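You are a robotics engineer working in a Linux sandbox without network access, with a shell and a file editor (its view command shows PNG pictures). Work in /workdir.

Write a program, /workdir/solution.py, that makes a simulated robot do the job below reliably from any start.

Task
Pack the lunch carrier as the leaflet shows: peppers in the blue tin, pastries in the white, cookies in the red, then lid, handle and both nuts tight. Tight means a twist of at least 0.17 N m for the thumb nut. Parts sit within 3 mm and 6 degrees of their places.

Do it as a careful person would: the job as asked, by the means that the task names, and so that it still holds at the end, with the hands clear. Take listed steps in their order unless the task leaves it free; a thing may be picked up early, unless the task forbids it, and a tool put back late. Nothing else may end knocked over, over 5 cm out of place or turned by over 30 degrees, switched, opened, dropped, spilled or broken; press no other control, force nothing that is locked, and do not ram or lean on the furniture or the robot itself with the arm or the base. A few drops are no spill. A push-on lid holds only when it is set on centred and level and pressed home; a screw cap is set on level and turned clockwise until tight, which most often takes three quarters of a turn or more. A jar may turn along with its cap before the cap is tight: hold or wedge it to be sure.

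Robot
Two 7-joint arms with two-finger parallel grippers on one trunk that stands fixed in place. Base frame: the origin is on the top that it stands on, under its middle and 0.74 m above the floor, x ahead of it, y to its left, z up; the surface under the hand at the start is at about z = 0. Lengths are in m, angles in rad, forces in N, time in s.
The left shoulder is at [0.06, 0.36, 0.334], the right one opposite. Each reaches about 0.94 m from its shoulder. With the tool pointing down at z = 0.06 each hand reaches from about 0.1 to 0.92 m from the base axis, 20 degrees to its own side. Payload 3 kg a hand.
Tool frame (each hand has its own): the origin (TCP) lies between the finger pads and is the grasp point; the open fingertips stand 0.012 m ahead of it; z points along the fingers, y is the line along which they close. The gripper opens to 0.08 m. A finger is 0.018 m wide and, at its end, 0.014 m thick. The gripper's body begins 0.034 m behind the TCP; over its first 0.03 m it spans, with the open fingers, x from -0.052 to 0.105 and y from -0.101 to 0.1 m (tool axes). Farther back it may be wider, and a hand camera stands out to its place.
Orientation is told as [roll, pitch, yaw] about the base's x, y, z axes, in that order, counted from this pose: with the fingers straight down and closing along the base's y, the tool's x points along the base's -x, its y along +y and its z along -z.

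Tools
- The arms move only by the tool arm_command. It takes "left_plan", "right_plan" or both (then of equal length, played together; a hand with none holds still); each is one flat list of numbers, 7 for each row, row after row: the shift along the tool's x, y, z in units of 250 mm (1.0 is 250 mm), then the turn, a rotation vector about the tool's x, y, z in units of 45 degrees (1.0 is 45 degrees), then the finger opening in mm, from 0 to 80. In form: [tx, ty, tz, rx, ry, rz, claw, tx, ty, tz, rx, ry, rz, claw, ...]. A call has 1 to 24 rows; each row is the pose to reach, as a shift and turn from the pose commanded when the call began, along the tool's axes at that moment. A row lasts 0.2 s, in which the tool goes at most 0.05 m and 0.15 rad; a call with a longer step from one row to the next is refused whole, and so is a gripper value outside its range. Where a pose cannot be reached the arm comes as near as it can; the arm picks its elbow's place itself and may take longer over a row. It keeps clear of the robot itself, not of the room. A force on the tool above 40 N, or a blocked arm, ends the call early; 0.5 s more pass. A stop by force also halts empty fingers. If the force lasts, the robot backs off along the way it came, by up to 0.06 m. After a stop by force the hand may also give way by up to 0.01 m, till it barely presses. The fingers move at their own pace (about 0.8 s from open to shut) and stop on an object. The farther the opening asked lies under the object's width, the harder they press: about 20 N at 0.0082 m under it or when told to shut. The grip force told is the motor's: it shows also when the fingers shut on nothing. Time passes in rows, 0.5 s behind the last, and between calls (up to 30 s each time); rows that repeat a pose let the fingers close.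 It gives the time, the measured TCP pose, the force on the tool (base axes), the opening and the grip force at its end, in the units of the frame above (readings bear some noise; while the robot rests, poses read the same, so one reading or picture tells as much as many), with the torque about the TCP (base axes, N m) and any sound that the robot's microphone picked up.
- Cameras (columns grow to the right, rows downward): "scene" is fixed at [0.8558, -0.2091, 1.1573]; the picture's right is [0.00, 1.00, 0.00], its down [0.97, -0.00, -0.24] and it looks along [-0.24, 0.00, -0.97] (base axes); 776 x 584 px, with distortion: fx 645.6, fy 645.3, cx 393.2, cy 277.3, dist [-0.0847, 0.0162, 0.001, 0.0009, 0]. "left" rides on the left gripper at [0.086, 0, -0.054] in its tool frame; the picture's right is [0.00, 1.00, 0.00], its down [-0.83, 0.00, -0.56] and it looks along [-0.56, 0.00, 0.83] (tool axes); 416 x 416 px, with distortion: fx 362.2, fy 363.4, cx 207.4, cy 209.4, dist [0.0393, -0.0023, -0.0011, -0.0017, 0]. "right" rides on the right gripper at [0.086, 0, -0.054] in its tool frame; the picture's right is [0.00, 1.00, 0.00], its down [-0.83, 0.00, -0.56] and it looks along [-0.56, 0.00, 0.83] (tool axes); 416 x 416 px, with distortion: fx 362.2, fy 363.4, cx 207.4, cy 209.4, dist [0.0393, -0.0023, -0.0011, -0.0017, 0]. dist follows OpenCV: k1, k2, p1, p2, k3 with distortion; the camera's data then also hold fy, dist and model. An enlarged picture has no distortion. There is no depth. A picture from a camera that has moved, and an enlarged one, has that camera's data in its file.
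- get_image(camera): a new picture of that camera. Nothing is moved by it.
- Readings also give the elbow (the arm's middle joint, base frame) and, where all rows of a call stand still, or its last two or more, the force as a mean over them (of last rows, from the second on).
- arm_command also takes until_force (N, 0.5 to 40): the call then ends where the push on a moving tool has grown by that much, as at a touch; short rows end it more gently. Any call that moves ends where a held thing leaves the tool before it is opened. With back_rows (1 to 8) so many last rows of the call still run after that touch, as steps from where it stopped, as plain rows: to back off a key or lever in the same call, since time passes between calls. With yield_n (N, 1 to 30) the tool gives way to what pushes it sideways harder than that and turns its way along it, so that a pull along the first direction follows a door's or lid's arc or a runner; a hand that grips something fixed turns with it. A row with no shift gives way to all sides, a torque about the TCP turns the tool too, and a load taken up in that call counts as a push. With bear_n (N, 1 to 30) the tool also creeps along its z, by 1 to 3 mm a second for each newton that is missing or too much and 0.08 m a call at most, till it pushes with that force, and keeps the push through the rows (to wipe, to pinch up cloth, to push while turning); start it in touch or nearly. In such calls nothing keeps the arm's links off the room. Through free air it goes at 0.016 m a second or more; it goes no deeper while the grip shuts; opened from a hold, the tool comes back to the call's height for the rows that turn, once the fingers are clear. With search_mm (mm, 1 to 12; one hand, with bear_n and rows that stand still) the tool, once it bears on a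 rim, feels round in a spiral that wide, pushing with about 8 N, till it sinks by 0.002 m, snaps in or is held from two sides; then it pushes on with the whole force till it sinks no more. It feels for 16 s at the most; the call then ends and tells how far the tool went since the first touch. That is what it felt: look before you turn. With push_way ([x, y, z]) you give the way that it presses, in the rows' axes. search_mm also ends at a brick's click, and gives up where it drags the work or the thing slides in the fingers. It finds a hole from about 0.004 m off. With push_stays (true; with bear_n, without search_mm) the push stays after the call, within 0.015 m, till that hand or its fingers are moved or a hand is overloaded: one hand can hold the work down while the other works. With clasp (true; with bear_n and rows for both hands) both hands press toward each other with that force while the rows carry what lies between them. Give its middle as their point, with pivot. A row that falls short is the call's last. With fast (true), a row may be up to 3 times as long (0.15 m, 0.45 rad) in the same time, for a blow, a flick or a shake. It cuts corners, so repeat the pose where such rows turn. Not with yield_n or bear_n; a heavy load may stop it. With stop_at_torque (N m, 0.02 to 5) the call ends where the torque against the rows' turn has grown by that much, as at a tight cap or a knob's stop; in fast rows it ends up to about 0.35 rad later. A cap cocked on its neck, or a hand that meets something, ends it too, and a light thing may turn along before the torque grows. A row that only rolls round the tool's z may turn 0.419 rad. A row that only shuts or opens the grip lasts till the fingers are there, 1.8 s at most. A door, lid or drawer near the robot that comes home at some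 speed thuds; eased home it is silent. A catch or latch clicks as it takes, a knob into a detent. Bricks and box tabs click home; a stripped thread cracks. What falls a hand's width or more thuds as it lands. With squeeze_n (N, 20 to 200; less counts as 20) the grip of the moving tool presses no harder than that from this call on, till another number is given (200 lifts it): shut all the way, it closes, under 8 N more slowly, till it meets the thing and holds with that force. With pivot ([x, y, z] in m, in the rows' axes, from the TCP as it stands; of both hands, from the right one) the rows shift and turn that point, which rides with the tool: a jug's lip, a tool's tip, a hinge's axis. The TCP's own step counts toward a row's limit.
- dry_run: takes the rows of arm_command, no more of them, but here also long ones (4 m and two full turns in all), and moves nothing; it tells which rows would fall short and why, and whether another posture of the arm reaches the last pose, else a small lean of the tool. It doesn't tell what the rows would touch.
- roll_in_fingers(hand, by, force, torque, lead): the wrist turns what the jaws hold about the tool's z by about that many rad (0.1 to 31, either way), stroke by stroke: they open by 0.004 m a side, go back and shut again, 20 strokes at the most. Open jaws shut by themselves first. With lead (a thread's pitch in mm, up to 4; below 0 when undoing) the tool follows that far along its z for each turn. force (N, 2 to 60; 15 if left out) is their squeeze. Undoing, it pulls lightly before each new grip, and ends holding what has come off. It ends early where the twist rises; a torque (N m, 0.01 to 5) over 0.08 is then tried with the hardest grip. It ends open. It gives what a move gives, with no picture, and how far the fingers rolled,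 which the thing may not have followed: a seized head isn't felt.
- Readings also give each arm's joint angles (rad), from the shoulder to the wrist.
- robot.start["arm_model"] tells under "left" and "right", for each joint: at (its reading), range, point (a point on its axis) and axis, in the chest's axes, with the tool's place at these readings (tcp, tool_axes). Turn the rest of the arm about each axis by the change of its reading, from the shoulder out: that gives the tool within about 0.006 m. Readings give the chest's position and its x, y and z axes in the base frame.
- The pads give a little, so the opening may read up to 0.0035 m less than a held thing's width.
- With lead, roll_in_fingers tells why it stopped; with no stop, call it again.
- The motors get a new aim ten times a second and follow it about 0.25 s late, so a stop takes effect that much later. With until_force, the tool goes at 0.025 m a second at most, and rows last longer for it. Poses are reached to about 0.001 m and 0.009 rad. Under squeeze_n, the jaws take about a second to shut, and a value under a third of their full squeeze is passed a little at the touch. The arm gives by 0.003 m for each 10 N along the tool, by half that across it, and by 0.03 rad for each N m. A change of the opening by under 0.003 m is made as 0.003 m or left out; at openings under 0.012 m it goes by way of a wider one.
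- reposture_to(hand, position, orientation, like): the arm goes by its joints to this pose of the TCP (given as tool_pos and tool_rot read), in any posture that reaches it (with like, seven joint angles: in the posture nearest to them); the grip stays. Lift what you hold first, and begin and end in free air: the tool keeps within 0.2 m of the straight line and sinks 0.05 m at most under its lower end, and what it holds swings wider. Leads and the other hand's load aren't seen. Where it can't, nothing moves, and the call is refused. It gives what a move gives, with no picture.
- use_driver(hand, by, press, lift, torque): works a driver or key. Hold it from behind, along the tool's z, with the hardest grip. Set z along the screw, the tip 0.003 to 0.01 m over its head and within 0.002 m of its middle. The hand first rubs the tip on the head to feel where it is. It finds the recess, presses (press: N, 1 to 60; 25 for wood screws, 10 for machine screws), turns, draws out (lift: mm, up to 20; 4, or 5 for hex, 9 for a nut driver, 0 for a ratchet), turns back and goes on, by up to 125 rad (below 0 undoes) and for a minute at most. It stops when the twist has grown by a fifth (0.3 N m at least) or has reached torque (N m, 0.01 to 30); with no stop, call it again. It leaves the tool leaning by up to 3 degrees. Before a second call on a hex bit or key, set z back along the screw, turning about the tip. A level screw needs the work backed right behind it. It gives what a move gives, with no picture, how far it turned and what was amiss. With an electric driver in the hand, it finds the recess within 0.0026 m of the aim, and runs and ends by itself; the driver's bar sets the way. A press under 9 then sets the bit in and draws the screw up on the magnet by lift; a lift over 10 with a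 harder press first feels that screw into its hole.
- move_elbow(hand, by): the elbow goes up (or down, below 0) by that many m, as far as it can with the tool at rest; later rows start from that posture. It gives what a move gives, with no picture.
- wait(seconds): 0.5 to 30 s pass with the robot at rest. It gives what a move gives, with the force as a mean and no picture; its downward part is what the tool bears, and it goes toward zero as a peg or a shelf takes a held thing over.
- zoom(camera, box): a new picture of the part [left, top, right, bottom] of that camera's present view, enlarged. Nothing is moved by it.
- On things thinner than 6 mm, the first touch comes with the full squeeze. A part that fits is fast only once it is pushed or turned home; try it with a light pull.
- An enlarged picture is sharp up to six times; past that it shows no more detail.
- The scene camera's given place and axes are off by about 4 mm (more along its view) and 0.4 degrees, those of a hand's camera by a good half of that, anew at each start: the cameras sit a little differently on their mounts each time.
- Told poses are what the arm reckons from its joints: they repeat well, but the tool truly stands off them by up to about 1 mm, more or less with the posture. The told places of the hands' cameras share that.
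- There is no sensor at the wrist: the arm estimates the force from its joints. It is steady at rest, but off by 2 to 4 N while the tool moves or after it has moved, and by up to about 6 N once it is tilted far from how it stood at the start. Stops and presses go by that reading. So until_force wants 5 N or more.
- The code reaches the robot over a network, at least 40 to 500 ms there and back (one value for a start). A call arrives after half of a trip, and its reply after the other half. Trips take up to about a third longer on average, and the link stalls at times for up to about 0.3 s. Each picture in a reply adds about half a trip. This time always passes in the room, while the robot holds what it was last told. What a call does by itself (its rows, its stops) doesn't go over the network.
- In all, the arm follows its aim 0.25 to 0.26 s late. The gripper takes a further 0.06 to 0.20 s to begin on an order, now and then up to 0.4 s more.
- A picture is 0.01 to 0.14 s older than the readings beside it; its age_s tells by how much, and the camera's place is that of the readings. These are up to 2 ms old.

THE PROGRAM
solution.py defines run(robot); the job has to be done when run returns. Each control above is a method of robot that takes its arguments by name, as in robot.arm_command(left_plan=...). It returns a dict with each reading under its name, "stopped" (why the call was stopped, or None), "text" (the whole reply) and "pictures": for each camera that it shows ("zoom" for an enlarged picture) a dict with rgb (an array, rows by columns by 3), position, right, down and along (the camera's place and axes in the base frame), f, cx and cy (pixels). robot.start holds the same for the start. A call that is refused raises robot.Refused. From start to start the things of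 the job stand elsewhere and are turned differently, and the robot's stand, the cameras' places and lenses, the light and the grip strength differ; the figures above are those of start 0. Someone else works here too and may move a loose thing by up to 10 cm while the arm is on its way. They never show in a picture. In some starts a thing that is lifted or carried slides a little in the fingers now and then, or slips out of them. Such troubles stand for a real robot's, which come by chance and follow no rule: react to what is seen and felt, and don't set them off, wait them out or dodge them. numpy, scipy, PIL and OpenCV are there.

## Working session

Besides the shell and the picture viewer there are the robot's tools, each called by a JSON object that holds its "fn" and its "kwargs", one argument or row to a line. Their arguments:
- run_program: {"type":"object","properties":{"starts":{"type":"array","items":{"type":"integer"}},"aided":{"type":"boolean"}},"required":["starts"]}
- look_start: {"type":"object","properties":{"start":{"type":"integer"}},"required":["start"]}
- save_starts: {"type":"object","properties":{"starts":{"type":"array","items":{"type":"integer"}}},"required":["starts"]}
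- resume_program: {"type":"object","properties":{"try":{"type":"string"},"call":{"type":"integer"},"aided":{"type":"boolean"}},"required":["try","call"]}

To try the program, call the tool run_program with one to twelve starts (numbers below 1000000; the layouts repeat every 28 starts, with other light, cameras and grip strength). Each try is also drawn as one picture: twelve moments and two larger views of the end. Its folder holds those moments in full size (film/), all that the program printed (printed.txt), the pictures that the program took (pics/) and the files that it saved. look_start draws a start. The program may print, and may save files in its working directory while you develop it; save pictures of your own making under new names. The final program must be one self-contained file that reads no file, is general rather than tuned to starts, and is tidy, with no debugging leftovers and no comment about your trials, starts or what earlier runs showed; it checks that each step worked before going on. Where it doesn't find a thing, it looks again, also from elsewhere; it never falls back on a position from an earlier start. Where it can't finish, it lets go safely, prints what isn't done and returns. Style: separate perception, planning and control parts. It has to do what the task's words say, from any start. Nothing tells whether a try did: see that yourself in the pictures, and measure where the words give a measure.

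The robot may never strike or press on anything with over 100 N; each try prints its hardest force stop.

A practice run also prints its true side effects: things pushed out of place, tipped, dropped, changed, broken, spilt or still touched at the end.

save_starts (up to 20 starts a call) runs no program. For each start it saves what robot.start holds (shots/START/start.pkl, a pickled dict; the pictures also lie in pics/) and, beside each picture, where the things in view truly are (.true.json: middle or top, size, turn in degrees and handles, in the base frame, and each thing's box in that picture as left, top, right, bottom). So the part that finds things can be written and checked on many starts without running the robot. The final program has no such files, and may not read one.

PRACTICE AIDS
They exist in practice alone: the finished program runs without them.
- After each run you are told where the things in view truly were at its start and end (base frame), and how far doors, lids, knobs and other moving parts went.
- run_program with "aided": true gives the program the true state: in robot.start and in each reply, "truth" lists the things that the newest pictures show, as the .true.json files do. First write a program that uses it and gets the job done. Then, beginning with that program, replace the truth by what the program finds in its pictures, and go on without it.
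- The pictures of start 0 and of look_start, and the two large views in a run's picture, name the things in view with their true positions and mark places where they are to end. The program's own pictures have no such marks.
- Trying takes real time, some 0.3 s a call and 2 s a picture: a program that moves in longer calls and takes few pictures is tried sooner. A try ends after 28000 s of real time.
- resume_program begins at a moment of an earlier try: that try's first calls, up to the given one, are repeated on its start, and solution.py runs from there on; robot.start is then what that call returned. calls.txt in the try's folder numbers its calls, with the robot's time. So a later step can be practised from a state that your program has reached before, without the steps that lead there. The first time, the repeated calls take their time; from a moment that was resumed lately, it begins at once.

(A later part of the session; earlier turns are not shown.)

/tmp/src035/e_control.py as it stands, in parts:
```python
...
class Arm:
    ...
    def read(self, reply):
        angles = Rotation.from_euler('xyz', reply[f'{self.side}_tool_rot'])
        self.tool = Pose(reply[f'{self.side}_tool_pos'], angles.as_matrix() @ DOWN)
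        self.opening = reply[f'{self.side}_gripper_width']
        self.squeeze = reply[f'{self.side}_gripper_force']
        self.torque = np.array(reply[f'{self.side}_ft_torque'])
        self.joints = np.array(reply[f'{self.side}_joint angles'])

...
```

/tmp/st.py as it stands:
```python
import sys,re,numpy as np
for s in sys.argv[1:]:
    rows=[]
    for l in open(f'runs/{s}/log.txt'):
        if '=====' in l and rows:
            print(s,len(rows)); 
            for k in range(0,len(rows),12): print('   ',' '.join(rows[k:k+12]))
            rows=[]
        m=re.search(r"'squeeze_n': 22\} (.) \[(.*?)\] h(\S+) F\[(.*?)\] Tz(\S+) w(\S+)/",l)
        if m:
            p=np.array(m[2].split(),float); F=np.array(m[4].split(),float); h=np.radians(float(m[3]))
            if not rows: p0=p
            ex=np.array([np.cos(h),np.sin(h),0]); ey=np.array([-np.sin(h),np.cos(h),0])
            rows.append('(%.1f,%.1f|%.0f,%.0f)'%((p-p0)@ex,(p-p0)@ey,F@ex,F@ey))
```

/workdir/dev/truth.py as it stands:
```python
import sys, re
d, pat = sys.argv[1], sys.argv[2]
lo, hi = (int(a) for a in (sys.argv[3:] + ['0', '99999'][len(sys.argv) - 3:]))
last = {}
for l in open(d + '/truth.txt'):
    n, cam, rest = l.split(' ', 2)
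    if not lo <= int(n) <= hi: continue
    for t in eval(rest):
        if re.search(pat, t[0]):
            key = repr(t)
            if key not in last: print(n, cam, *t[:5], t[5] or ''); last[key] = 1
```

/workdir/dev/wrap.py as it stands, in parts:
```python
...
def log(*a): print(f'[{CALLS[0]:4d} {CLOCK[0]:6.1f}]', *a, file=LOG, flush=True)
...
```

```bash
cd /workdir && python3 /tmp/st.py 035_start70 | cut -c1-230; awk '/===== 19 /,/===== 20 /' runs/035_start70/log.txt | grep -E "fit[0-9]|MISHAP|twist ->" | cut -c1-330 | sed 's/ r=\[[^]]*\]//g; s/paint.*//' | awk 'NR<3 || NR>10' | head -22;  grep -B8 "MISHAP" runs/035_start82/log.txt | head -9 | cut -c1-400
```

```text
035_start70 21
    (0.0,0.0|-3,-1) (0.4,1.8|-2,-0) (0.1,2.8|-2,1) (0.2,2.7|-1,0) (0.5,2.4|-2,1) (0.9,2.6|-3,-2) (0.7,4.4|-0,2) (1.3,4.4|1,2) (0.8,4.5|-1,3) (0.8,4.6|1,-3) (1.2,5.3|-3,-2) (1.4,5.6|-3,0)
    (1.1,5.6|-3,-1) (2.0,5.6|-1,1) (2.2,6.1|-1,1) (2.1,6.0|-1,-0) (2.0,6.1|0,3) (2.0,6.0|-1,0) (2.0,6.1|-2,2) (2.0,6.3|-1,-1) (2.2,6.2|-2,1)
035_start70 27
    (0.0,0.0|-2,1) (0.7,0.3|1,-4) (0.5,0.5|-3,-3) (0.6,0.5|-4,-3) (0.7,0.4|0,-4) (2.7,0.4|-3,-2) (2.8,0.9|-2,1) (2.5,0.9|-2,-0) (2.0,1.0|-2,1) (4.0,0.9|-3,-2) (4.0,1.3|-3,-1) (4.1,1.4|-1,-0)
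    (4.0,1.4|-2,2) (4.4,1.5|-4,-2) (4.9,1.6|-3,-1) (4.8,1.6|-3,-1) (4.8,1.6|-4,-1) (6.0,1.7|-4,-3) (6.2,2.1|0,-1) (6.2,2.1|-1,-4) (6.0,2.0|1,-4) (6.9,1.7|-2,2) (7.0,2.0|-2,1) (8.6,1.5|1,3)
    (8.3,1.4|-4,-2) (9.6,1.6|0,-2) (9.8,1.9|-3,-1)
[ 559 1042.7]  fit125 reach_nut | nut p=[ 487.55 -253.56  158.94] yaw=75.6 tilt=0.0 q=0.82 d=[-1.57 -0.29  0.94] slips [[0.3, 0.2, -0.2], [0.1, -0.2, 0.1]] 
[ 564 1052.3]  fit126 centre_on | nut p=[ 487.6  -254.53  158.67] yaw=0.0 tilt=0.0 q=0.80 d=[-0.1  -0.53  0.04] slips [[0.0, 0.1, -0.6]] 
[ 623 1160.3]  fit135 centre_on | nut p=[ 494.14 -256.74  153.77] yaw=0.0 tilt=0.0 q=0.79 d=[1.44 0.36 0.03] slips [[-0.3, -0.1, -0.5]] 
[ 634 1184.2]  fit136 centre_on | nut p=[ 492.65 -257.42  152.59] yaw=-0.0 tilt=0.0 q=0.78 d=[-1.95 -1.62  0.07] slips [[0.4, 0.4, -1.2]] 
[ 637 1187.6]  fit137 centre_on | nut p=[ 494.96 -257.46  152.58] yaw=0.0 tilt=0.0 q=0.82 d=[-0.34 -0.96  0.06] slips [[0.1, 0.2, -1.0]] 
[ 649 1206.0] twist -> 0.25 cpu 0.0
[ 654 1211.0]  fit138 fit_placed | nut p=[ 496.42 -258.44  154.2 ] yaw=75.6 tilt=3.0 q=0.69 d=[ 7.2  -4.87  2.39] | frame p=[ 508.54 -186.79   -0.  ] yaw=77.2 tilt=0.0 q=0.37 d=[ 2.02 -1.33 -0.  ] slips [[0.4, -1.4, 2.6], [-1.2, 2.0, 0.2]] 
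[ 654 1211.0] MISHAP in screw the carrier is not where it was seen
[ 669 1236.3]  fit139 reach_nut | nut p=[ 494.68 -258.34  152.95] yaw=79.5 tilt=0.0 q=0.80 d=[ 0.82 -0.38  0.44] slips [[0.2, 0.7, -0.6], [-0.4, -0.6, 0.5]] 
[ 674 1245.9]  fit140 centre_on | nut p=[ 493.72 -259.58  152.72] yaw=0.0 tilt=0.0 q=0.79 d=[-0.68 -0.28  0.07] slips [[0.2, 0.1, -1.2]] 
[ 677 1249.3]  fit141 centre_on | nut p=[ 496.19 -258.9   152.72] yaw=-0.0 tilt=0.0 q=0.78 d=[1.79 0.2  0.07] slips [[-0.4, -0.0, -1.2]] 
[ 682 1256.0]  fit142 centre_on | nut p=[ 494.38 -259.43  152.42] yaw=0.0 tilt=0.0 q=0.80 d=[-1.32 -1.53  0.08] slips [[0.3, 0.4, -1.3]] 
[ 685 1259.4]  fit143 centre_on | nut p=[ 496.65 -259.2   152.43] yaw=-0.0 tilt=0.0 q=0.80 d=[ 1.05 -0.3   0.08] slips [[-0.2, 0.1, -1.3]] 
[ 699 1279.1] twist -> 0.22 cpu 0.1
[ 704 1284.2]  fit144 fit_placed | nut p=[ 497.62 -259.71  152.59] yaw=79.5 tilt=2.4 q=0.74 d=[ 2.19 -1.9   0.78] | frame p=[ 509.46 -190.79   -0.  ] yaw=80.6 tilt=0.0 q=0.56 d=[ 1.33 -2.06 -0.  ] slips [[0.5, 0.1, 0.3], [-0.9, 0.4, 0.2]] 
[ 143  319.6]     arm {'right_plan': 4, 'until_force': 6.0} r [ 514.5 -171.   168. ] h86.6 F[-0.5  0.2 -1.2] Tz0.09 w3.3/37.3  
[ 144  319.6]  fit034 holds | white tin p=[ 459.07 -168.06  127.06] yaw=91.3 tilt=0.1 q=0.96 d=[ 0.2  -0.35  0.03] r=[-0.2  -0.05 -0.1 ] slips [[-0.9, 0.1, 0.0]] paint 1.00 cpu 0.2
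[ 145  324.8]     arm {'right_plan': 4, 'until_force': 12.0} r [ 515.  -170.6   98.1] h86.3 F[0.5 0.  0.1] Tz-0.05 w2.4/36.7 l changed by as much as was asked; the commanded pose now lies on the row's line, as far along as the tool got 
[ 146  326.3]     arm {'right_plan': 1} r [ 515.  -170.6   98.1] h86.6 F[ 0.6 -0.5  0.5] Tz0.11 w21.3/0.1  
[ 147  327.8]     arm {'right_plan': 3} r [ 514.1 -170.8  216.3] h86.6 F[ 0.5 -0.9 -1.8] Tz0.02 w21.3/0.0  
[ 149  331.3]     arm {'left_plan': 9} l [413.3  92.  362.6] h-79.9 F[-0.4 -0.1  0.2] Tz-0.07 w42.0/0.0  
[ 150  331.3] confirm white tin 
[ 150  331.3]  fit035 fit_placed | white tin p=[ 459.16 -167.79   53.99] yaw=91.1 tilt=0.5 q=0.58 d=[ 0.19 -0.35 -0.21] r=[ 0.18  0.51 -0.21] | frame p=[ 458.86 -167.72   -0.  ] yaw=94.0 tilt=0.0 q=0.43 d=[-0.41 -0.18  0.  ] r=[ 0.   -0.    2.78] slips [[-0.5, -0.2, -0.6], [0.6, 0.2, 0.4]] paint 1.00 cpu 2.4
[ 150  331.3] MISHAP in confirm the white tin does not sit in its place
```

```bash
cd /workdir && grep -B7 "MISHAP.*not in the fingers\|take_stock" runs/035_start76/log.txt | grep -v "^[a-z]* *[a-z]* p=" | cut -c1-215 | sed 's/ r=\[[^]]*\]//g' | sed -n 1,34p; python3 dev/truth.py runs/035_start76 pastry 160 260 | cut -c1-120 | awk '{k=$5$6$7; if(!(k in s)){s[k]=1; print}}' | head -20
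```

```text
[   0    0.0] take_stock
--
[ 142  279.3] pick pastry 
[ 143  282.0]     arm {'left_plan': 7} l [551.7 -29.   73.1] h-105.3 F[-1.5  0.2 -0.8] Tz-0.11 w63.3/0.0  
[ 144  282.0]  fit033 pick | pastry p=[553.79 -21.07   8.  ] yaw=-105.0 tilt=0.0 q=0.90 d=[-0.23  0.85  0.  ] slips [[0.0, -0.0, -0.2]] 
[ 145  284.9]     arm {'left_plan': 3, 'until_force': 6.0} l [551.5 -28.5  28.6] h-105.3 F[-0.1 -0.8  0.7] Tz-0.06 w63.3/0.0  
[ 146  286.0]     arm {'left_plan': 1, 'squeeze_n': 20} l [551.6 -28.4  28.7] h-105.0 F[ 0.3 -0.4  0.2] Tz-0.03 w47.1/4.9  
[ 147  287.6]     arm {'left_plan': 2} l [551.2 -28.3  53.4] h-105.2 F[-0.4  0.4  0.1] Tz-0.24 w48.3/0.0  
[ 148  287.6]  fit034 holds | pastry p=[554.55 -16.89  31.42] yaw=-105.2 tilt=0.4 q=0.21 d=[ 1.38  4.09 -1.27] slips [[-1.3, -0.7, 0.3]] paint 0.80 cpu 0.1
[ 148  287.6] MISHAP in pick the pastry is not in the fingers
[ 148  287.6] take_stock
--
[ 171  342.1]     arm {'left_plan': 10} l [556.2 -28.7  72.9] h-75.1 F[-0.9 -0.1  2.1] Tz-0.09 w63.3/0.1  
[ 172  342.1]  fit040 pick | pastry p=[554.2  -21.36   8.  ] yaw=-75.0 tilt=0.0 q=0.88 d=[-0.23  1.06  0.  ] slips [[0.0, -0.0, -0.1]] 
[ 173  345.0]     arm {'left_plan': 3, 'until_force': 6.0} l [555.6 -27.8  29.5] h-75.0 F[-0.3  0.   1. ] Tz0.06 w63.3/0.0  
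[ 174  346.5]     arm {'left_plan': 1, 'squeeze_n': 20} l [555.6 -27.8  29.6] h-75.0 F[-0.2 -0.1  0.8] Tz0.05 w47.7/1.4  
[ 175  347.3]     arm {'left_plan': 2} l [555.1 -28.7  40.4] h-75.0 F[0.6 0.1 0.3] Tz-0.22 w41.4/10.4 stopped in row 1 (left hand): the held thing left the tool; the commanded pose is now the measured one 
[ 176  348.2]     arm {'left_plan': 1} l [555.7 -27.5  54.2] h-75.0 F[0.4 0.1 0.5] Tz-0.31 w47.1/0.0  
[ 177  348.2]  fit041 holds | pastry p=[553.1  -17.54  30.57] yaw=-75.0 tilt=0.3 q=0.21 d=[-0.91  3.67 -2.02] slips [[-0.0, -0.9, 0.5]] paint 0.82 cpu 0.1
[ 177  348.2] MISHAP in pick the pastry is not in the fingers
[ 177  348.2] take_stock
--
[ 201  404.6]     arm {'left_plan': 10} l [560.  -28.1  73.8] h-44.9 F[0.8 0.3 1.6] Tz-0.24 w63.3/0.0  
[ 202  404.6]  fit047 pick | pastry p=[554.03 -21.86   8.  ] yaw=-45.0 tilt=0.0 q=0.88 d=[-0.39  0.84  0.  ] slips [[-0.0, 0.0, -0.2]] 
[ 203  407.5]     arm {'left_plan': 3, 'until_force': 6.0} l [559.6 -26.9  29.1] h-45.0 F[ 0.2 -0.4  0.7] Tz-0.03 w63.3/0.0  
[ 204  408.8]     arm {'left_plan': 1, 'squeeze_n': 20} l [559.3 -27.1  29.2] h-45.0 F[ 0.3 -0.4  0.6] Tz-0.02 w47.7/1.1  
[ 205  409.6]     arm {'left_plan': 2} l [559.  -27.2  47.2] h-45.0 F[ 0.3 -1.1  0.3] Tz-0.15 w46.5/0.1 stopped in row 2 (left hand): the held thing left the tool; the commanded pose is now the measured one 
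[ 206  410.5]     arm {'left_plan': 1} l [558.7 -27.   54.2] h-45.0 F[-0.4 -0.1  0.8] Tz-0.16 w46.5/0.1  
[ 207  410.5]  fit048 holds | pastry p=[550.4  -18.63  31.8 ] yaw=-45.0 tilt=0.6 q=0.16 d=[-3.11  3.2  -1.2 ] slips [[0.5, -0.9, 0.3]] paint 0.86 cpu 0.1
[ 207  410.5] MISHAP in pick the pastry is not in the fingers
[ 207  410.5] take_stock
161 left coiled pastry [0.555, -0.022, 0.019] 86.0 0 [0.008, 0.029] 
161 left coiled pastry [0.639, 0.143, 0.019] 73.0 0 [0.008, 0.029] 
177 left coiled pastry [0.554, -0.022, 0.019] 86.0 0 [0.008, 0.029] 
237 left coiled pastry [0.555, -0.022, 0.043] 88.0 0 [0.033, 0.054] 
239 right coiled pastry [0.465, -0.169, 0.192] 130.0 2 [0.18, 0.204] 
244 left coiled pastry [0.465, -0.17, 0.071] 131.0 0 [0.06, 0.081] 
258 right coiled pastry [0.639, 0.142, 0.044] 73.0 0 [0.033, 0.054] 
260 left coiled pastry [0.464, -0.228, 0.19] -4.0 2 [0.179, 0.202] 
```

```bash
cd /workdir && cat > /tmp/gf.py <<'EOF'
import re,glob,collections
R=collections.defaultdict(list)
for d in sorted(glob.glob('runs/03[2-5]_*')):
    L=open(d+'/log.txt').read().splitlines(); kind=None
    for i,l in enumerate(L):
        m=re.search(r'\] pick (\w+)',l)
        if m and '->' not in l: kind=m[1]
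        if "'squeeze_n': 20}" in l and "'squeeze_n': 20}" not in L[i+1]:
            n=1+("'squeeze_n': 20}" in L[i-1])+("'squeeze_n': 20}" in L[i-2])
            w,f=map(float,re.search(r' w([\d.]+)/([\d.]+)',l).groups())
            seq=[]; bad=''
            for x in L[i+1:i+16]:
                if 'MISHAP' in x: bad='LOST' if 'not in the fingers' in x or 'not held' in x else 'other'; break
                if '] confirm' in x or 'set_down' in x: break
                g=re.search(r' w([\d.]+)/([\d.]+)',x)
                if g: seq.append(float(g[2]))
            R[kind].append((f,w,n,bad,max(seq[:4]+[0]),d[5:]))
for k,v in R.items():
    v.sort(); print(k,len(v)); print(' '.join(f"{f}{'*'*(n-1)}{'!' if bad=='LOST' else ''}" for f,w,n,bad,mx,d in v)); print('  max later', sorted(x[4] for x in v)[-8:], 'low', [(x[1],x[0],x[5]) for x in v[:6]])
EOF
python3 /tmp/gf.py
```

```text
cookie 102
1.7 4.5 5.2 5.4! 5.5 5.5 5.6 5.6 5.6 5.7 5.9 5.9! 6.0 6.1 6.1 6.2 6.2 6.3 6.3 6.4 6.4 6.6 6.6 6.8! 6.9 6.9 6.9 7.0 7.1 7.3 7.5 7.7 7.8 7.8 7.9 7.9 8.1 8.2 8.3 8.3 8.3 8.4 8.4 8.4 8.5 8.7 8.7 8.8 8.9 9.0 9.1 9.1 9.3 9.3 9.4 9.6 9.7 9.8! 9.9 10.3 10.3 10.4 10.5 10.6 10.6 10.7 10.7 10.8 10.8 10.8 10.9 10.9 11.1 11.1 11.2 11.4 11.5 11.8 11.9 12.1 12.1 12.2 12.3 12.3 12.4 12.6 12.7 12.8 12.9 13.1 13.1 13.1 13.8 14.8 15.1 15.7 15.8 16.0 16.3 16.4 16.9 17.1
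  max later [14.9, 15.5, 16.2, 16.5, 16.5, 16.7, 16.9, 17.1] low [(36.1, 1.7, '035_start70'), (38.4, 4.5, '035_start76'), (38.4, 5.2, '034_start58'), (38.0, 5.4, '034_start64'), (37.8, 5.5, '034_start64'), (38.6, 5.5, '034_start58')]
pepper 132
5.7 6.4 6.5 6.5 6.6 6.7 6.8 6.9 7.1 7.1 7.1 7.2 7.3 7.3 7.3 7.4 7.5 7.6 7.6 7.6 7.7 7.7 7.9 8.0 8.0 8.0 8.1 8.1 8.2 8.2 8.3 8.4 8.4 8.4 8.4 8.4 8.5 8.6 8.6 8.6 8.6 8.6 8.7 8.7 8.7 8.8 8.8 8.8 8.8 8.9 8.9 9.0 9.0 9.1 9.1 9.2 9.3 9.3 9.4 9.4 9.4 9.4 9.4 9.5 9.5 9.6 9.6 9.6 9.6 9.6 9.7 9.7 9.8 9.9 9.9 10.1 10.1 10.2 10.2 10.3 10.3 10.3 10.3 10.4 10.4 10.5 10.7 10.7 10.8 10.9 11.0 11.1 11.1 11.2 11.2 11.3 11.3 11.3 11.4 11.5 11.6 11.7 11.7 11.7 11.7 11.7 11.8! 11.9 12.0 12.0 12.0! 12.1 12.1 12.1 12.1 12.1 12.1 12.3 12.3 12.4 12.4 12.6 12.6 12.6 12.7 12.7 12.7 12.8 12.9 13.1 13.2 14.4
  max later [12.8, 12.8, 12.9, 12.9, 13.2, 13.2, 13.5, 14.5] low [(37.5, 5.7, '034_start58'), (37.6, 6.4, '034_start59'), (37.2, 6.5, '035_start76'), (37.4, 6.5, '034_start59'), (37.6, 6.6, '034_start67'), (37.4, 6.7, '034_start59')]
pastry 62
0.0! 0.3* 0.7* 0.8 0.8 0.8 0.9 0.9 1.0 1.0 1.0 1.0** 1.0 1.0** 1.1 1.1! 1.2 1.2 1.2 1.2 1.2 1.3 1.3 1.3 1.3 1.3 1.3 1.4 1.4 1.4 1.4 1.4 1.4 1.4 1.4! 1.5 1.5 1.5 1.6 1.6 1.6 1.7 1.7 1.7 1.7 1.8 1.8 1.8 1.9 1.9 1.9 1.9 1.9 1.9 2.0 2.0* 2.1 2.1 2.2! 2.3 2.6 4.9!
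  max later [1.9, 2.0, 2.1, 2.1, 2.1, 2.2, 8.9, 10.4] low [(46.7, 0.0, '034_start57'), (47.2, 0.3, '034_start59'), (47.4, 0.7, '034_start58'), (47.1, 0.8, '035_start71'), (47.1, 0.8, '035_start86'), (47.4, 0.8, '035_start86')]
```

```bash
cd /workdir; ls; wc -l src/*.py; cat src/e_control.py
```

```text
dev
pics
runs
shots
solution.py
src
start0
v
   479 src/a_geometry.py
   221 src/b_fit.py
   467 src/c_find.py
   386 src/d_plan.py
   499 src/e_control.py
   246 src/f_job.py
  2298 total

# ======================================================================================================
# Control: routes to arm commands
# ======================================================================================================

ROWS_PER_CALL = 24
TOUCH, PUSH = 6.0, 12.0  # newtons
TIGHT = 0.17  # newton metres
NUT_SQUEEZE = 22  # newtons: the pads then slip on a nut that is tight, before the carrier turns along
TWIST_STEP = 5 * DEG
NUT_FLATS = 22.7 * MM  # the width of a nut across its flats
OFF_NUT = (HOLDS['nut'].width + 6) * MM  # the opening at which the fingers pass round a nut
PARKING = {'left': (0.48, 0.5, 0.36), 'right': (0.43, -0.65, 0.36)}  # beside the work, in free air
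HOVER = (ROD_TOP + 14) * MM  # the height of a part's base over the carrier, before it goes down


class Mishap(Exception):
    """A step did not go as planned."""


class Arm:
    """One arm: its latest readings, its camera and what it carries."""

    def __init__(self, robot, side):
        self.robot, self.side = robot, side
        self.sign = 1 if side == 'left' else -1
        self.shoulder = np.array(robot.start['chest position']) + robot.start['arm_model'][side]['point'][0]
        self.lens = robot.start['pictures'][side]
        self.parking = Pose(PARKING[side], DOWN)
        self.mount = None  # the correction of the camera's told place, once it is calibrated
        self.other = None
        self.load = None  # the carried body, with its pose in the tool frame
        self.transfer = None  # how it was taken
        self.read(robot.start)
        self.aim, self.claw = self.tool, self.opening  # what the arm and the fingers were last told

    def read(self, reply):
        angles = Rotation.from_euler('xyz', reply[f'{self.side}_tool_rot'])
        self.tool = Pose(reply[f'{self.side}_tool_pos'], angles.as_matrix() @ DOWN)
        self.opening = reply[f'{self.side}_gripper_width']
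        self.squeeze = reply[f'{self.side}_gripper_force']
        self.torque = np.array(reply[f'{self.side}_ft_torque'])
        self.joints = np.array(reply[f'{self.side}_joint angles'])

    @property
    def carried(self):
        return self.load and self.load.at(self.tool @ self.load.pose)

    @property
    def pinching(self):
        """Whether the fingers have stopped on something."""
        return self.squeeze > 1.5 and self.opening > self.claw + 0.5 * MM

    @property
    def firmness(self):
        """How firmly the load's pose in the fingers is known."""
        return belief((2.5, 0.6, 2.5), (1.5, 2 if self.load.kind in FOODS else 4, 2), self.tool.R)

    def pause(self, seconds):
        self.read(self.robot.wait(seconds=seconds))

    def hold(self, body):
        self.load = body.at(self.tool.inverse() @ body.pose)

    def bringing(self, target):
        """The tool pose that brings the load to a pose. A round load keeps the spin at which it was taken."""
        return target @ self.load.pose.inverse()

    def posture(self, tool):
        return Posture(self.shoulder, self.sign, tool)

    def hull(self, tool):
        """Points all over the hand and its load, and under the arm's links."""
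        points = [tool(hand_skin(max(self.opening, self.claw))), self.posture(tool).skin]
        return np.vstack(points + ([tool(self.load.skin)] if self.load else []))

    def swing(self, goal):
        """By how much the heading must change on the way to the goal, keeping within the wrist's range."""
        sideways = wrap(bearing(goal.p - self.shoulder) - bearing(self.aim.p - self.shoulder))
        rough = self.sign * (self.posture(goal).joints[6] - self.joints[6]) + sideways
        return rough + wrap(heading_of(goal) - heading_of(self.aim) - rough)

    def is_at(self, goal, distance=6 * MM, angle=2 * DEG):
        return all(np.less(self.tool.gap(goal), (distance, angle)))

    def plan(self, route):
        """A route's poses as rows, counted from the last aim. A number in a route sets the fingers."""
        rows, back, pose, claw, spin = [], self.aim.inverse(), self.aim, self.claw, np.zeros(3)
        for item in route:
            pose, claw = (item, claw) if isinstance(item, Pose) else (pose, item)
            step = back @ pose
            short = turn_vector(step.R)
            spin = min(short, short - 2 * np.pi * unit(short), key=lambda option: np.linalg.norm(option - spin))
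            rows.append([*step.p / 0.25, *spin / (45 * DEG), float(np.clip(claw / MM, 0, 80))])
        return rows

    def reaches(self, goal):
        """Whether the arm can get over a pose and then down to it."""
        lead = Pose((*goal.p[:2], max(goal.p[2] + 0.05, 0.21)), goal.R)
        route = [self.posture(pose).eased for pose in sweep(self.tool, lead, self.swing(lead), 10)[1:-1]] + [lead, goal]
        reply = self.robot.dry_run(**{f'{self.side}_plan': np.ravel(self.plan(route)).tolist()})
        return 'fall short' not in reply['text']

    @property
    def wound(self):
        """Whether the upper arm has turned half round, as it may when it passes the vertical."""
        return abs(self.joints[2]) > np.pi / 2

    def raise_elbow(self):
        """The elbow drifts to the side as the hand moves. Bring it back up, where the plans expect it.

        An upper arm that leans back has to be held closer to that, or it winds round on its way forward.
        """
        for _ in range(3):
            aside = abs(np.sin(self.joints[1]) * np.sin(self.joints[2]))
            if aside > (0.28 if self.joints[1] > 0 else 0.18) and not self.wound:
                self.read(self.robot.move_elbow(hand=self.side, by=0.3))

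    def run(self, route, **options):
        """Play a route. Returns why it was stopped, if it was."""
        return play({self: route}, **options)

    def go(self, *goals, pace=1.0, **options):
        """Go straight through some poses. Returns why the move was stopped, if it was."""
        for _ in range(3):
            stopped = self.run(straight(self.aim, *goals, pace=pace), **options)
            if not slipped(stopped):
                return stopped
            goals = goals[-1:]
        raise Mishap('the grip does not hold')

    def rise(self, height, pace=1.0):
        if self.go(self.aim.raised(height), pace=pace):
            raise Mishap('the hand is held down')

    def clear_off(self):
        """Go straight up until the load is higher than the rods, or the empty hand higher than the whole carrier."""
        missing = (HOVER if self.load else HOVER + 25 * MM) - self.hull(self.tool)[:, 2].min()
        if missing > 2 * MM:
            self.rise(missing)

    def feel(self, *goals, force=TOUCH):
        """Go straight through some poses, slowly. Returns whether a touch of that force ended the move."""
        return bool(self.go(*goals, pace=0.5, until_force=force))

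    def grip(self, kind):
        """Close on a part. Food is held by the opening alone, which is asked for again where the fingers overshoot."""
        claw = HOLDS[kind].claw * MM
        for _ in range(3):
            self.run([claw], squeeze_n=20 if kind in FOODS else 200)
            if self.opening > claw - 1.5 * MM:
                break

    def let_go(self, opening):
        self.run([opening])
        self.load = self.transfer = None

    def leave(self, opening):
        self.let_go(opening)
        self.clear_off()

    def roll(self, angle):
        """Rows that only turn the tool about its own axis; clockwise, seen from above, for a positive angle."""
        count = int(abs(angle) / ROW_ROLL) + 1
        return [self.aim.spun(angle * (k + 1) / count) for k in range(count)]

    def roll_to(self, pose):
        return self.roll(turn_vector(self.aim.R.T @ pose.R)[2])

    def work_nut(self, route, **options):
        """Play a route that must leave a nut between the fingers."""
        if self.run(route, **options) or not self.pinching or self.opening < NUT_FLATS - MM:
            raise Mishap('the nut is not between the fingers')

    def regrip(self, middle):
        """Let go of a nut, turn back to where a stroke begins, and take hold of it again."""
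        rows = self.roll_to(middle.spun(-STROKE / 2))
        self.work_nut([OFF_NUT, *rows, rows[-1], 0.0], squeeze_n=NUT_SQUEEZE)

    def stroke(self, middle, legs=(STROKE,)):
        """Take a new hold of a nut and turn it clockwise.

        Returns whether it was felt to slip: its flats and corners then change the opening from one leg to the next.
        """
        self.regrip(middle)
        openings = [self.opening]
        for leg in legs:
            self.work_nut(self.roll(leg))
            openings.append(self.opening)
        return np.ptp(openings) > 0.2 * MM

    def twist(self, middle):
        """Turn a nut in small steps until it begins to force the fingers off its flats.

        Returns the torque that it bears then, read against open fingers.
        """
        self.regrip(middle)
        narrowest = self.opening
        for _ in range(int(STROKE / TWIST_STEP)):
            self.work_nut([self.aim.spun(TWIST_STEP)])
            narrowest = min(narrowest, self.opening)
            if narrowest + 0.2 * MM < self.opening and narrowest < NUT_FLATS + 0.5 * MM:
                break
        held = self.torque[2]
        self.let_go(OFF_NUT)
        return held - self.torque[2]

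    def blinds(self):
        return [(solid, pose, 2 * MM) for solid, pose in hand_pieces(self.tool, self.opening)]

    def look(self, centre=None, radius=None):
        """A picture from the hand's camera; enlarged round a ball, if one is given."""
        if centre is None:
            picture = self.robot.get_image(camera=self.side)['pictures'][self.side]
        else:
            seen = (self.tool @ CAMERA @ (self.mount or Pose())).inverse()(centre)
            depth, edge = max(seen[2], 0.03), min(self.lens['rgb'].shape[:2])
            half = np.clip(self.lens['f'] * radius / depth * np.linalg.norm(seen) / depth, edge / 12, edge / 2)
            middle = np.clip(seen[:2] / depth * self.lens['f'] + (self.lens['cx'], self.lens['cy']), half, edge - half)
            box = np.r_[middle - half, middle + half].round().astype(int).tolist()
            picture = self.robot.zoom(camera=self.side, box=box)['pictures']['zoom']
        return View(picture, self.mount, self.blinds()[:2 * len(FINGER)] + self.other.blinds())


def slipped(stopped):
    """Whether a call ended because the grip went slack. A light grip does that without losing its load, too."""
    return 'left the tool' in (stopped or '')


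def play(routes, **options):
    """Play one call's worth of the routes of one or both arms together. Returns why it was stopped, if it was."""
    plans = {arm: arm.plan(route[:ROWS_PER_CALL]) for arm, route in routes.items()}
    count = max(map(len, plans.values()))
    flat = {f'{arm.side}_plan': np.ravel(rows + rows[-1:] * (count - len(rows))).tolist() for arm, rows in plans.items()}
    reply = next(iter(plans)).robot.arm_command(**flat, **options)
    for arm, rows in plans.items():
        arm.read(reply)
        arm.other.read(reply)
        last = np.array(rows[-1])
        arm.aim, arm.claw = arm.aim @ Pose(last[:3] * 0.25, turn(last[3:6], 45 * DEG)), last[6] * MM
        on_course = not reply['stopped'] and arm.is_at(arm.aim, 2 * MM, DEG)
        arm.aim = arm.aim.toward(arm.tool, 0.35 if on_course else 1)  # the joints move in steps, so readings scatter
    return reply['stopped']


# ======================================================================================================
# Control: what the two arms do together, guided by their cameras
# ======================================================================================================

TOURS = (  # what the left and the right camera look at: x, y, the distance, and the slant in degrees
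    [((0.48, 0.15, 0.56, 15), (0.46, -0.42, 0.60, 22)), ((0.52, 0.25, 0.45, 0), (0.48, -0.28, 0.52, 0)),
     ((0.52, 0.03, 0.45, 0), (0.50, -0.52, 0.52, 0))],
    [((0.62, 0.00, 0.45, 15), (0.58, -0.60, 0.50, 15)), ((0.60, 0.40, 0.45, 15), (0.55, -0.20, 0.45, 15)),
     ((0.42, 0.35, 0.50, 0), (0.34, -0.30, 0.50, 0))],
)


class Crew:
    """Both arms, and what they know of the table."""

    def __init__(self, robot):
        self.robot = robot
        self.left, self.right = self.arms = Arm(robot, 'left'), Arm(robot, 'right')
        self.left.other, self.right.other = self.right, self.left
        self.table = Table()
        self.tried = []  # the ways in which the present step has been set about
        self.trail = []  # points along the way of the part that was last lost from the fingers

    def advance(self, goals):
        """Take one or both hands through free air toward their goals, as far as one call goes."""
        terrain = Terrain(self.table.bodies(), 15 * MM)
        stopped = play({arm: transit(arm, goal, terrain) for arm, goal in goals.items()})
        if stopped and not slipped(stopped):
            raise Mishap(f'a move was stopped: {stopped}')
        for arm in goals:
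            if stopped and arm.load:
                self.check_load(arm)
            arm.raise_elbow()

    def unwind(self, arm):
        """Turn an upper arm back, in the free air of its parking place."""
        for _ in range(3):
            if not arm.is_at(arm.parking, 50 * MM, 20 * DEG):
                self.advance({arm: arm.parking})
        arm.read(self.robot.reposture_to(hand=arm.side, position=arm.parking.p.tolist(), orientation=[0, 0, 0],
                                         like=arm.posture(arm.parking).joints.tolist()))
        arm.aim = arm.tool

    def travel(self, goals):
        """Take one or both hands to their goals."""
        for _ in range(6):
            for arm in goals:
                if arm.wound:
                    self.unwind(arm)
            remaining = {arm: goal for arm, goal in goals.items() if not arm.is_at(goal, 3 * MM, DEG)}
            if not remaining:
                return
            self.advance(remaining)
        if not all(arm.is_at(goal, 15 * MM, 4 * DEG) for arm, goal in goals.items()):
            raise Mishap('a hand did not get to its goal')

    def posts(self, arm):
        """Two poses from which a hand can watch the other one work on the carrier, the nearer one first."""
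        return viewpoints([arm], self.table.bodies(), self.table.frame.pose.p + Z * ROD_TOP * MM, 0.42, 60,
                          -arm.sign * np.array([90, 100, 110]), (-30, 30))[1]

    def make_way(self, arm, points):
        """Take the other hand out of the way of this one, which is going to work at some points."""
        def clear(pose):
            return all(arm.sign * (point - pose.p)[1] > 0.08 and np.linalg.norm((point - pose.p)[:2]) > 0.24 for point in points)

        if not clear(arm.other.tool):
            self.travel({arm.other: next(filter(clear, self.posts(arm.other)), arm.other.parking)})

    def watch(self, arm, centre, radius, count):
        """Pictures from one or both of an arm's watch posts."""
        views = []
        for post in self.posts(arm)[:count]:
            if not arm.is_at(post, 20 * MM, 4 * DEG):
                self.travel({arm: post})
            views.append(arm.look(centre, radius))
        return views

    def survey(self):
        """Look the table over, from a second set of places too if need be, and find everything anew."""
        shots = []
        for tour in TOURS:
            for stop in tour:
                self.travel({arm: eye_pose(np.array([x, y, 0]), distance, 0, slant * DEG)
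                             for arm, (x, y, distance, slant) in zip(self.arms, stop)})
                shots += [(arm, arm.look()) for arm in self.arms]
            views = [view for _, view in shots]
            furnished = self.table.locate_fixtures(views)
            if self.table.locate_carrier(views):
                for arm, view in shots:
                    view.mount = arm.mount or self.calibrate(arm)
                if self.table.locate_parts(views) and furnished:
                    return
        if not self.table.carrier:
            raise Mishap('the frame is not to be seen')

    def calibrate(self, arm):
        """Find how a camera sits on its mount, by looking at the frame from three sides."""
        frame, views = self.table.frame, []
        self.make_way(arm, [frame.centre + 0.2 * side * Y for side in SIDES])
        ahead = bearing(frame.centre - arm.shoulder) / DEG
        for pose in viewpoints([arm], self.table.bodies(), frame.centre, 0.27, 34, ahead + np.arange(-40, 41, 20), (80, 0, -80))[1]:
            self.travel({arm: pose})
            views.append(arm.look(frame.centre, 0.115))
        fit_well([frame], views, [RESTING], 6 * MM, calibrate=True)
        if frame.quality < PRESENT:
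            raise Mishap('the frame is not where it was seen')
        arm.mount = views[0].mount
        return arm.mount

    def look_round(self, centre, distance):
        """Two pictures of a spot from above, taken from two sides."""
        arms = sorted(self.arms, key=lambda arm: np.linalg.norm(centre - arm.shoulder))
        arm, poses = viewpoints(arms, self.table.bodies(), centre, distance, 35, range(0, 360, 10), (-40, 40))
        self.make_way(arm, [pose.p for pose in poses])
        views = []
        for pose in poses:
            self.travel({arm: pose})
            views.append(arm.look())
        return views

    def look_in(self, arm, place, tin):
        """Two pictures of a place in a tin: from where the hand is, and from about a quarter turn further round."""
        views = [arm.look(tin.centre, 0.085)]
        distance, headings = (HOVER + 0.1 - place[2]) / np.cos(22 * DEG), heading_of(arm.tool) / DEG + np.array([-75, 75])
        self.travel({arm: viewpoints([arm], self.table.bodies(), place, distance, 22, headings)[1][0]})
        return views + [arm.look(tin.centre, 0.085)]

    def inspect(self, body):
        """Look at a loose part, or round where it lay, and note how it lies now."""
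        found = self.table.locate_part(self.look_round(body.centre, 0.24 + body.shape.radius), body.kind, body.centre, but=body)
        if not found:
            self.table.loose.remove(body)
            self.table.phantoms.append(body)
            raise Mishap(f'the {body.kind} is not where it was seen')
        body.pose, body.quality = found.pose, found.quality

    def choose(self, body, grips, targets, **options):
        """The best way to bring a body to one of the targets that an arm can really go, if there is any."""
        favourite = self.right if body.kind in (*TIN_HEIGHT, 'lid') else self.left
        verdicts = {}

        def within_reach(way, pose):
            key = (way.arm, *pose.p.round(4), *pose.R.round(3).ravel())
            if key not in verdicts and len(verdicts) < 40:
                self.make_way(way.arm, [way.pick.p, way.target.p])
                verdicts[key] = way.arm.reaches(pose)
            return verdicts.get(key)

        ways = transfers((favourite, favourite.other), body, grips, targets, self.table.bodies(but=body), self.tried, **options)
        return next((way for way in ways if within_reach(way, way.release) and within_reach(way, way.pick)), None)

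    def pick(self, body, way):
        """Take a part up. Returns False, with its pose corrected, if it doesn't lie as was thought."""
        arm, grip = way.arm, way.grip
        lead = (70 if body.kind in TIN_HEIGHT else 45) * MM
        self.make_way(arm, [way.pick.p])
        arm.claw = grip.wide
        self.travel({arm: way.pick.raised(lead)})
        others = [other for other in self.table.bodies(but=body) if other not in self.table.fixtures]
        mats = None if self.table.lodges(body) else self.table.mats
        seen = refit(body.at(way.origin), [arm.look()], mats, others, least_paint=SHADED)
        if seen.quality < PRESENT:
            self.tried.append(way)
            self.inspect(body)
            return False
        body.pose, pick = seen.pose, seen.pose @ grip.pose
        if any(np.greater(pick.gap(way.pick), (7 * MM, 10 * DEG))):
            return False
        self.tried.append(way)
        if Terrain(self.table.bodies(but=body), MM).gap(pick(hand_skin(grip.wide))) < 0:
            return False
        if arm.feel(pick.raised(lead - 15 * MM), pick):
            raise Mishap(f'the fingers met something on their way down to the {body.kind}')
        arm.grip(body.kind)
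        self.table.loose.remove(body)
        arm.hold(seen.at(seen.pose.shifted(arm.tool.R[:, 1] * ((arm.tool.p - pick.p) @ arm.tool.R[:, 1]))))
        arm.transfer = Transfer(arm, grip, seen.pose, way.target)
        arm.rise(25 * MM, pace=0.4)
        self.check_load(arm)
        return True

    def holds(self, arm):
        """Whether the load is still in the fingers; how it sits there is noted. Food may be held too lightly to be felt."""
        held, view = arm.carried, arm.look()
        fit_well([held], [view], [arm.firmness], 4 * MM)
        seen = shows(held, [view], least_paint=SHADED)
        if seen:
            arm.hold(held)
        if held.kind in FOODS:
            return seen or arm.pinching
        if not arm.pinching:
            arm.pause(1.0)
        return arm.pinching

    def check_load(self, arm):
        """See that the load is still in the fingers. Returns by what angle it has turned in them."""
        before = arm.load
        if not self.holds(arm):
            raise Mishap(f'the {before.kind} is not in the fingers')
        return before.pose.gap(arm.load.pose)[1]

    def set_down(self, arm, target):
        """Stand the load on the table."""
        self.make_way(arm, [target.p])
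        self.travel({arm: arm.bringing(target).raised(25 * MM)})
        arm.feel(arm.bringing(target).raised(MM))
        self.table.loose.append(arm.load.at(target))
        arm.let_go(arm.transfer.grip.wide)
        arm.rise(40 * MM)

    def free_hands(self):
        """Put back what a hand holds, and take both hands up and away from what they were at."""
        for arm in self.arms:
            if arm.load:
                arm.clear_off()
                if self.holds(arm):
                    self.set_down(arm, return_pose(arm, self.table))
                else:
                    self.trail = np.linspace(arm.carried.centre, arm.transfer.origin.p, 3) * (1, 1, 0)
            if arm.load or arm.pinching:
                arm.let_go(arm.opening + 4 * MM)
            arm.clear_off()

    def centre_on(self, arm, nut, middle):
        """Bring the open fingers back round a nut's axis, lest their strokes drag the carrier about.

        The hand's camera tells best how the nut stands between the fingers, so it looks from both ends of a stroke.
        """
        for end in (STROKE / 2, -STROKE / 2):
            if arm.run([OFF_NUT, *arm.roll_to(middle.spun(end))]):
                raise Mishap('the fingers met something beside a nut')
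            view, seen = arm.look(), nut.at(Pose((*arm.tool.p[:2], nut.pose.p[2])))
            fit_well([seen], [view], [belief((2.5, 2.5, 0.3), 0.01)], 3 * MM, self.table.bodies(but=nut))
            if seen.quality < PRESENT:
                raise Mishap('the nut is not between the fingers')
            across = arm.tool.R[:, 1]
            arm.go(arm.aim.shifted(across * ((seen.pose.p - view.slip - arm.tool.p) @ across)))

    def track(self, base, seen, views, scenery):
        """Take note of where a part of the carrier has been seen."""
        if seen.quality < PRESENT or not turned_right(seen, views, scenery):
            raise Mishap('the carrier is not where it was seen')
        self.table.follow(base, seen.pose)

    def gauge(self, arm, views, base):
        """Measure the load and a part of the carrier in the same pictures, so that the cameras' errors cancel."""
        held, seen = arm.carried, base.at(base.pose)
        scenery = [body for body in self.table.carrier if body is not base]
        fit_well([held, seen], views, [arm.firmness, STANDING], 3.5 * MM, scenery)
        self.track(base, seen, views, [held, *scenery])
        if not shows(held, views, [seen, *scenery], SHADED) or not turned_right(held, views, [seen, *scenery]):
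            raise Mishap(f'the {held.kind} is not held as was thought')
        arm.hold(held)
```

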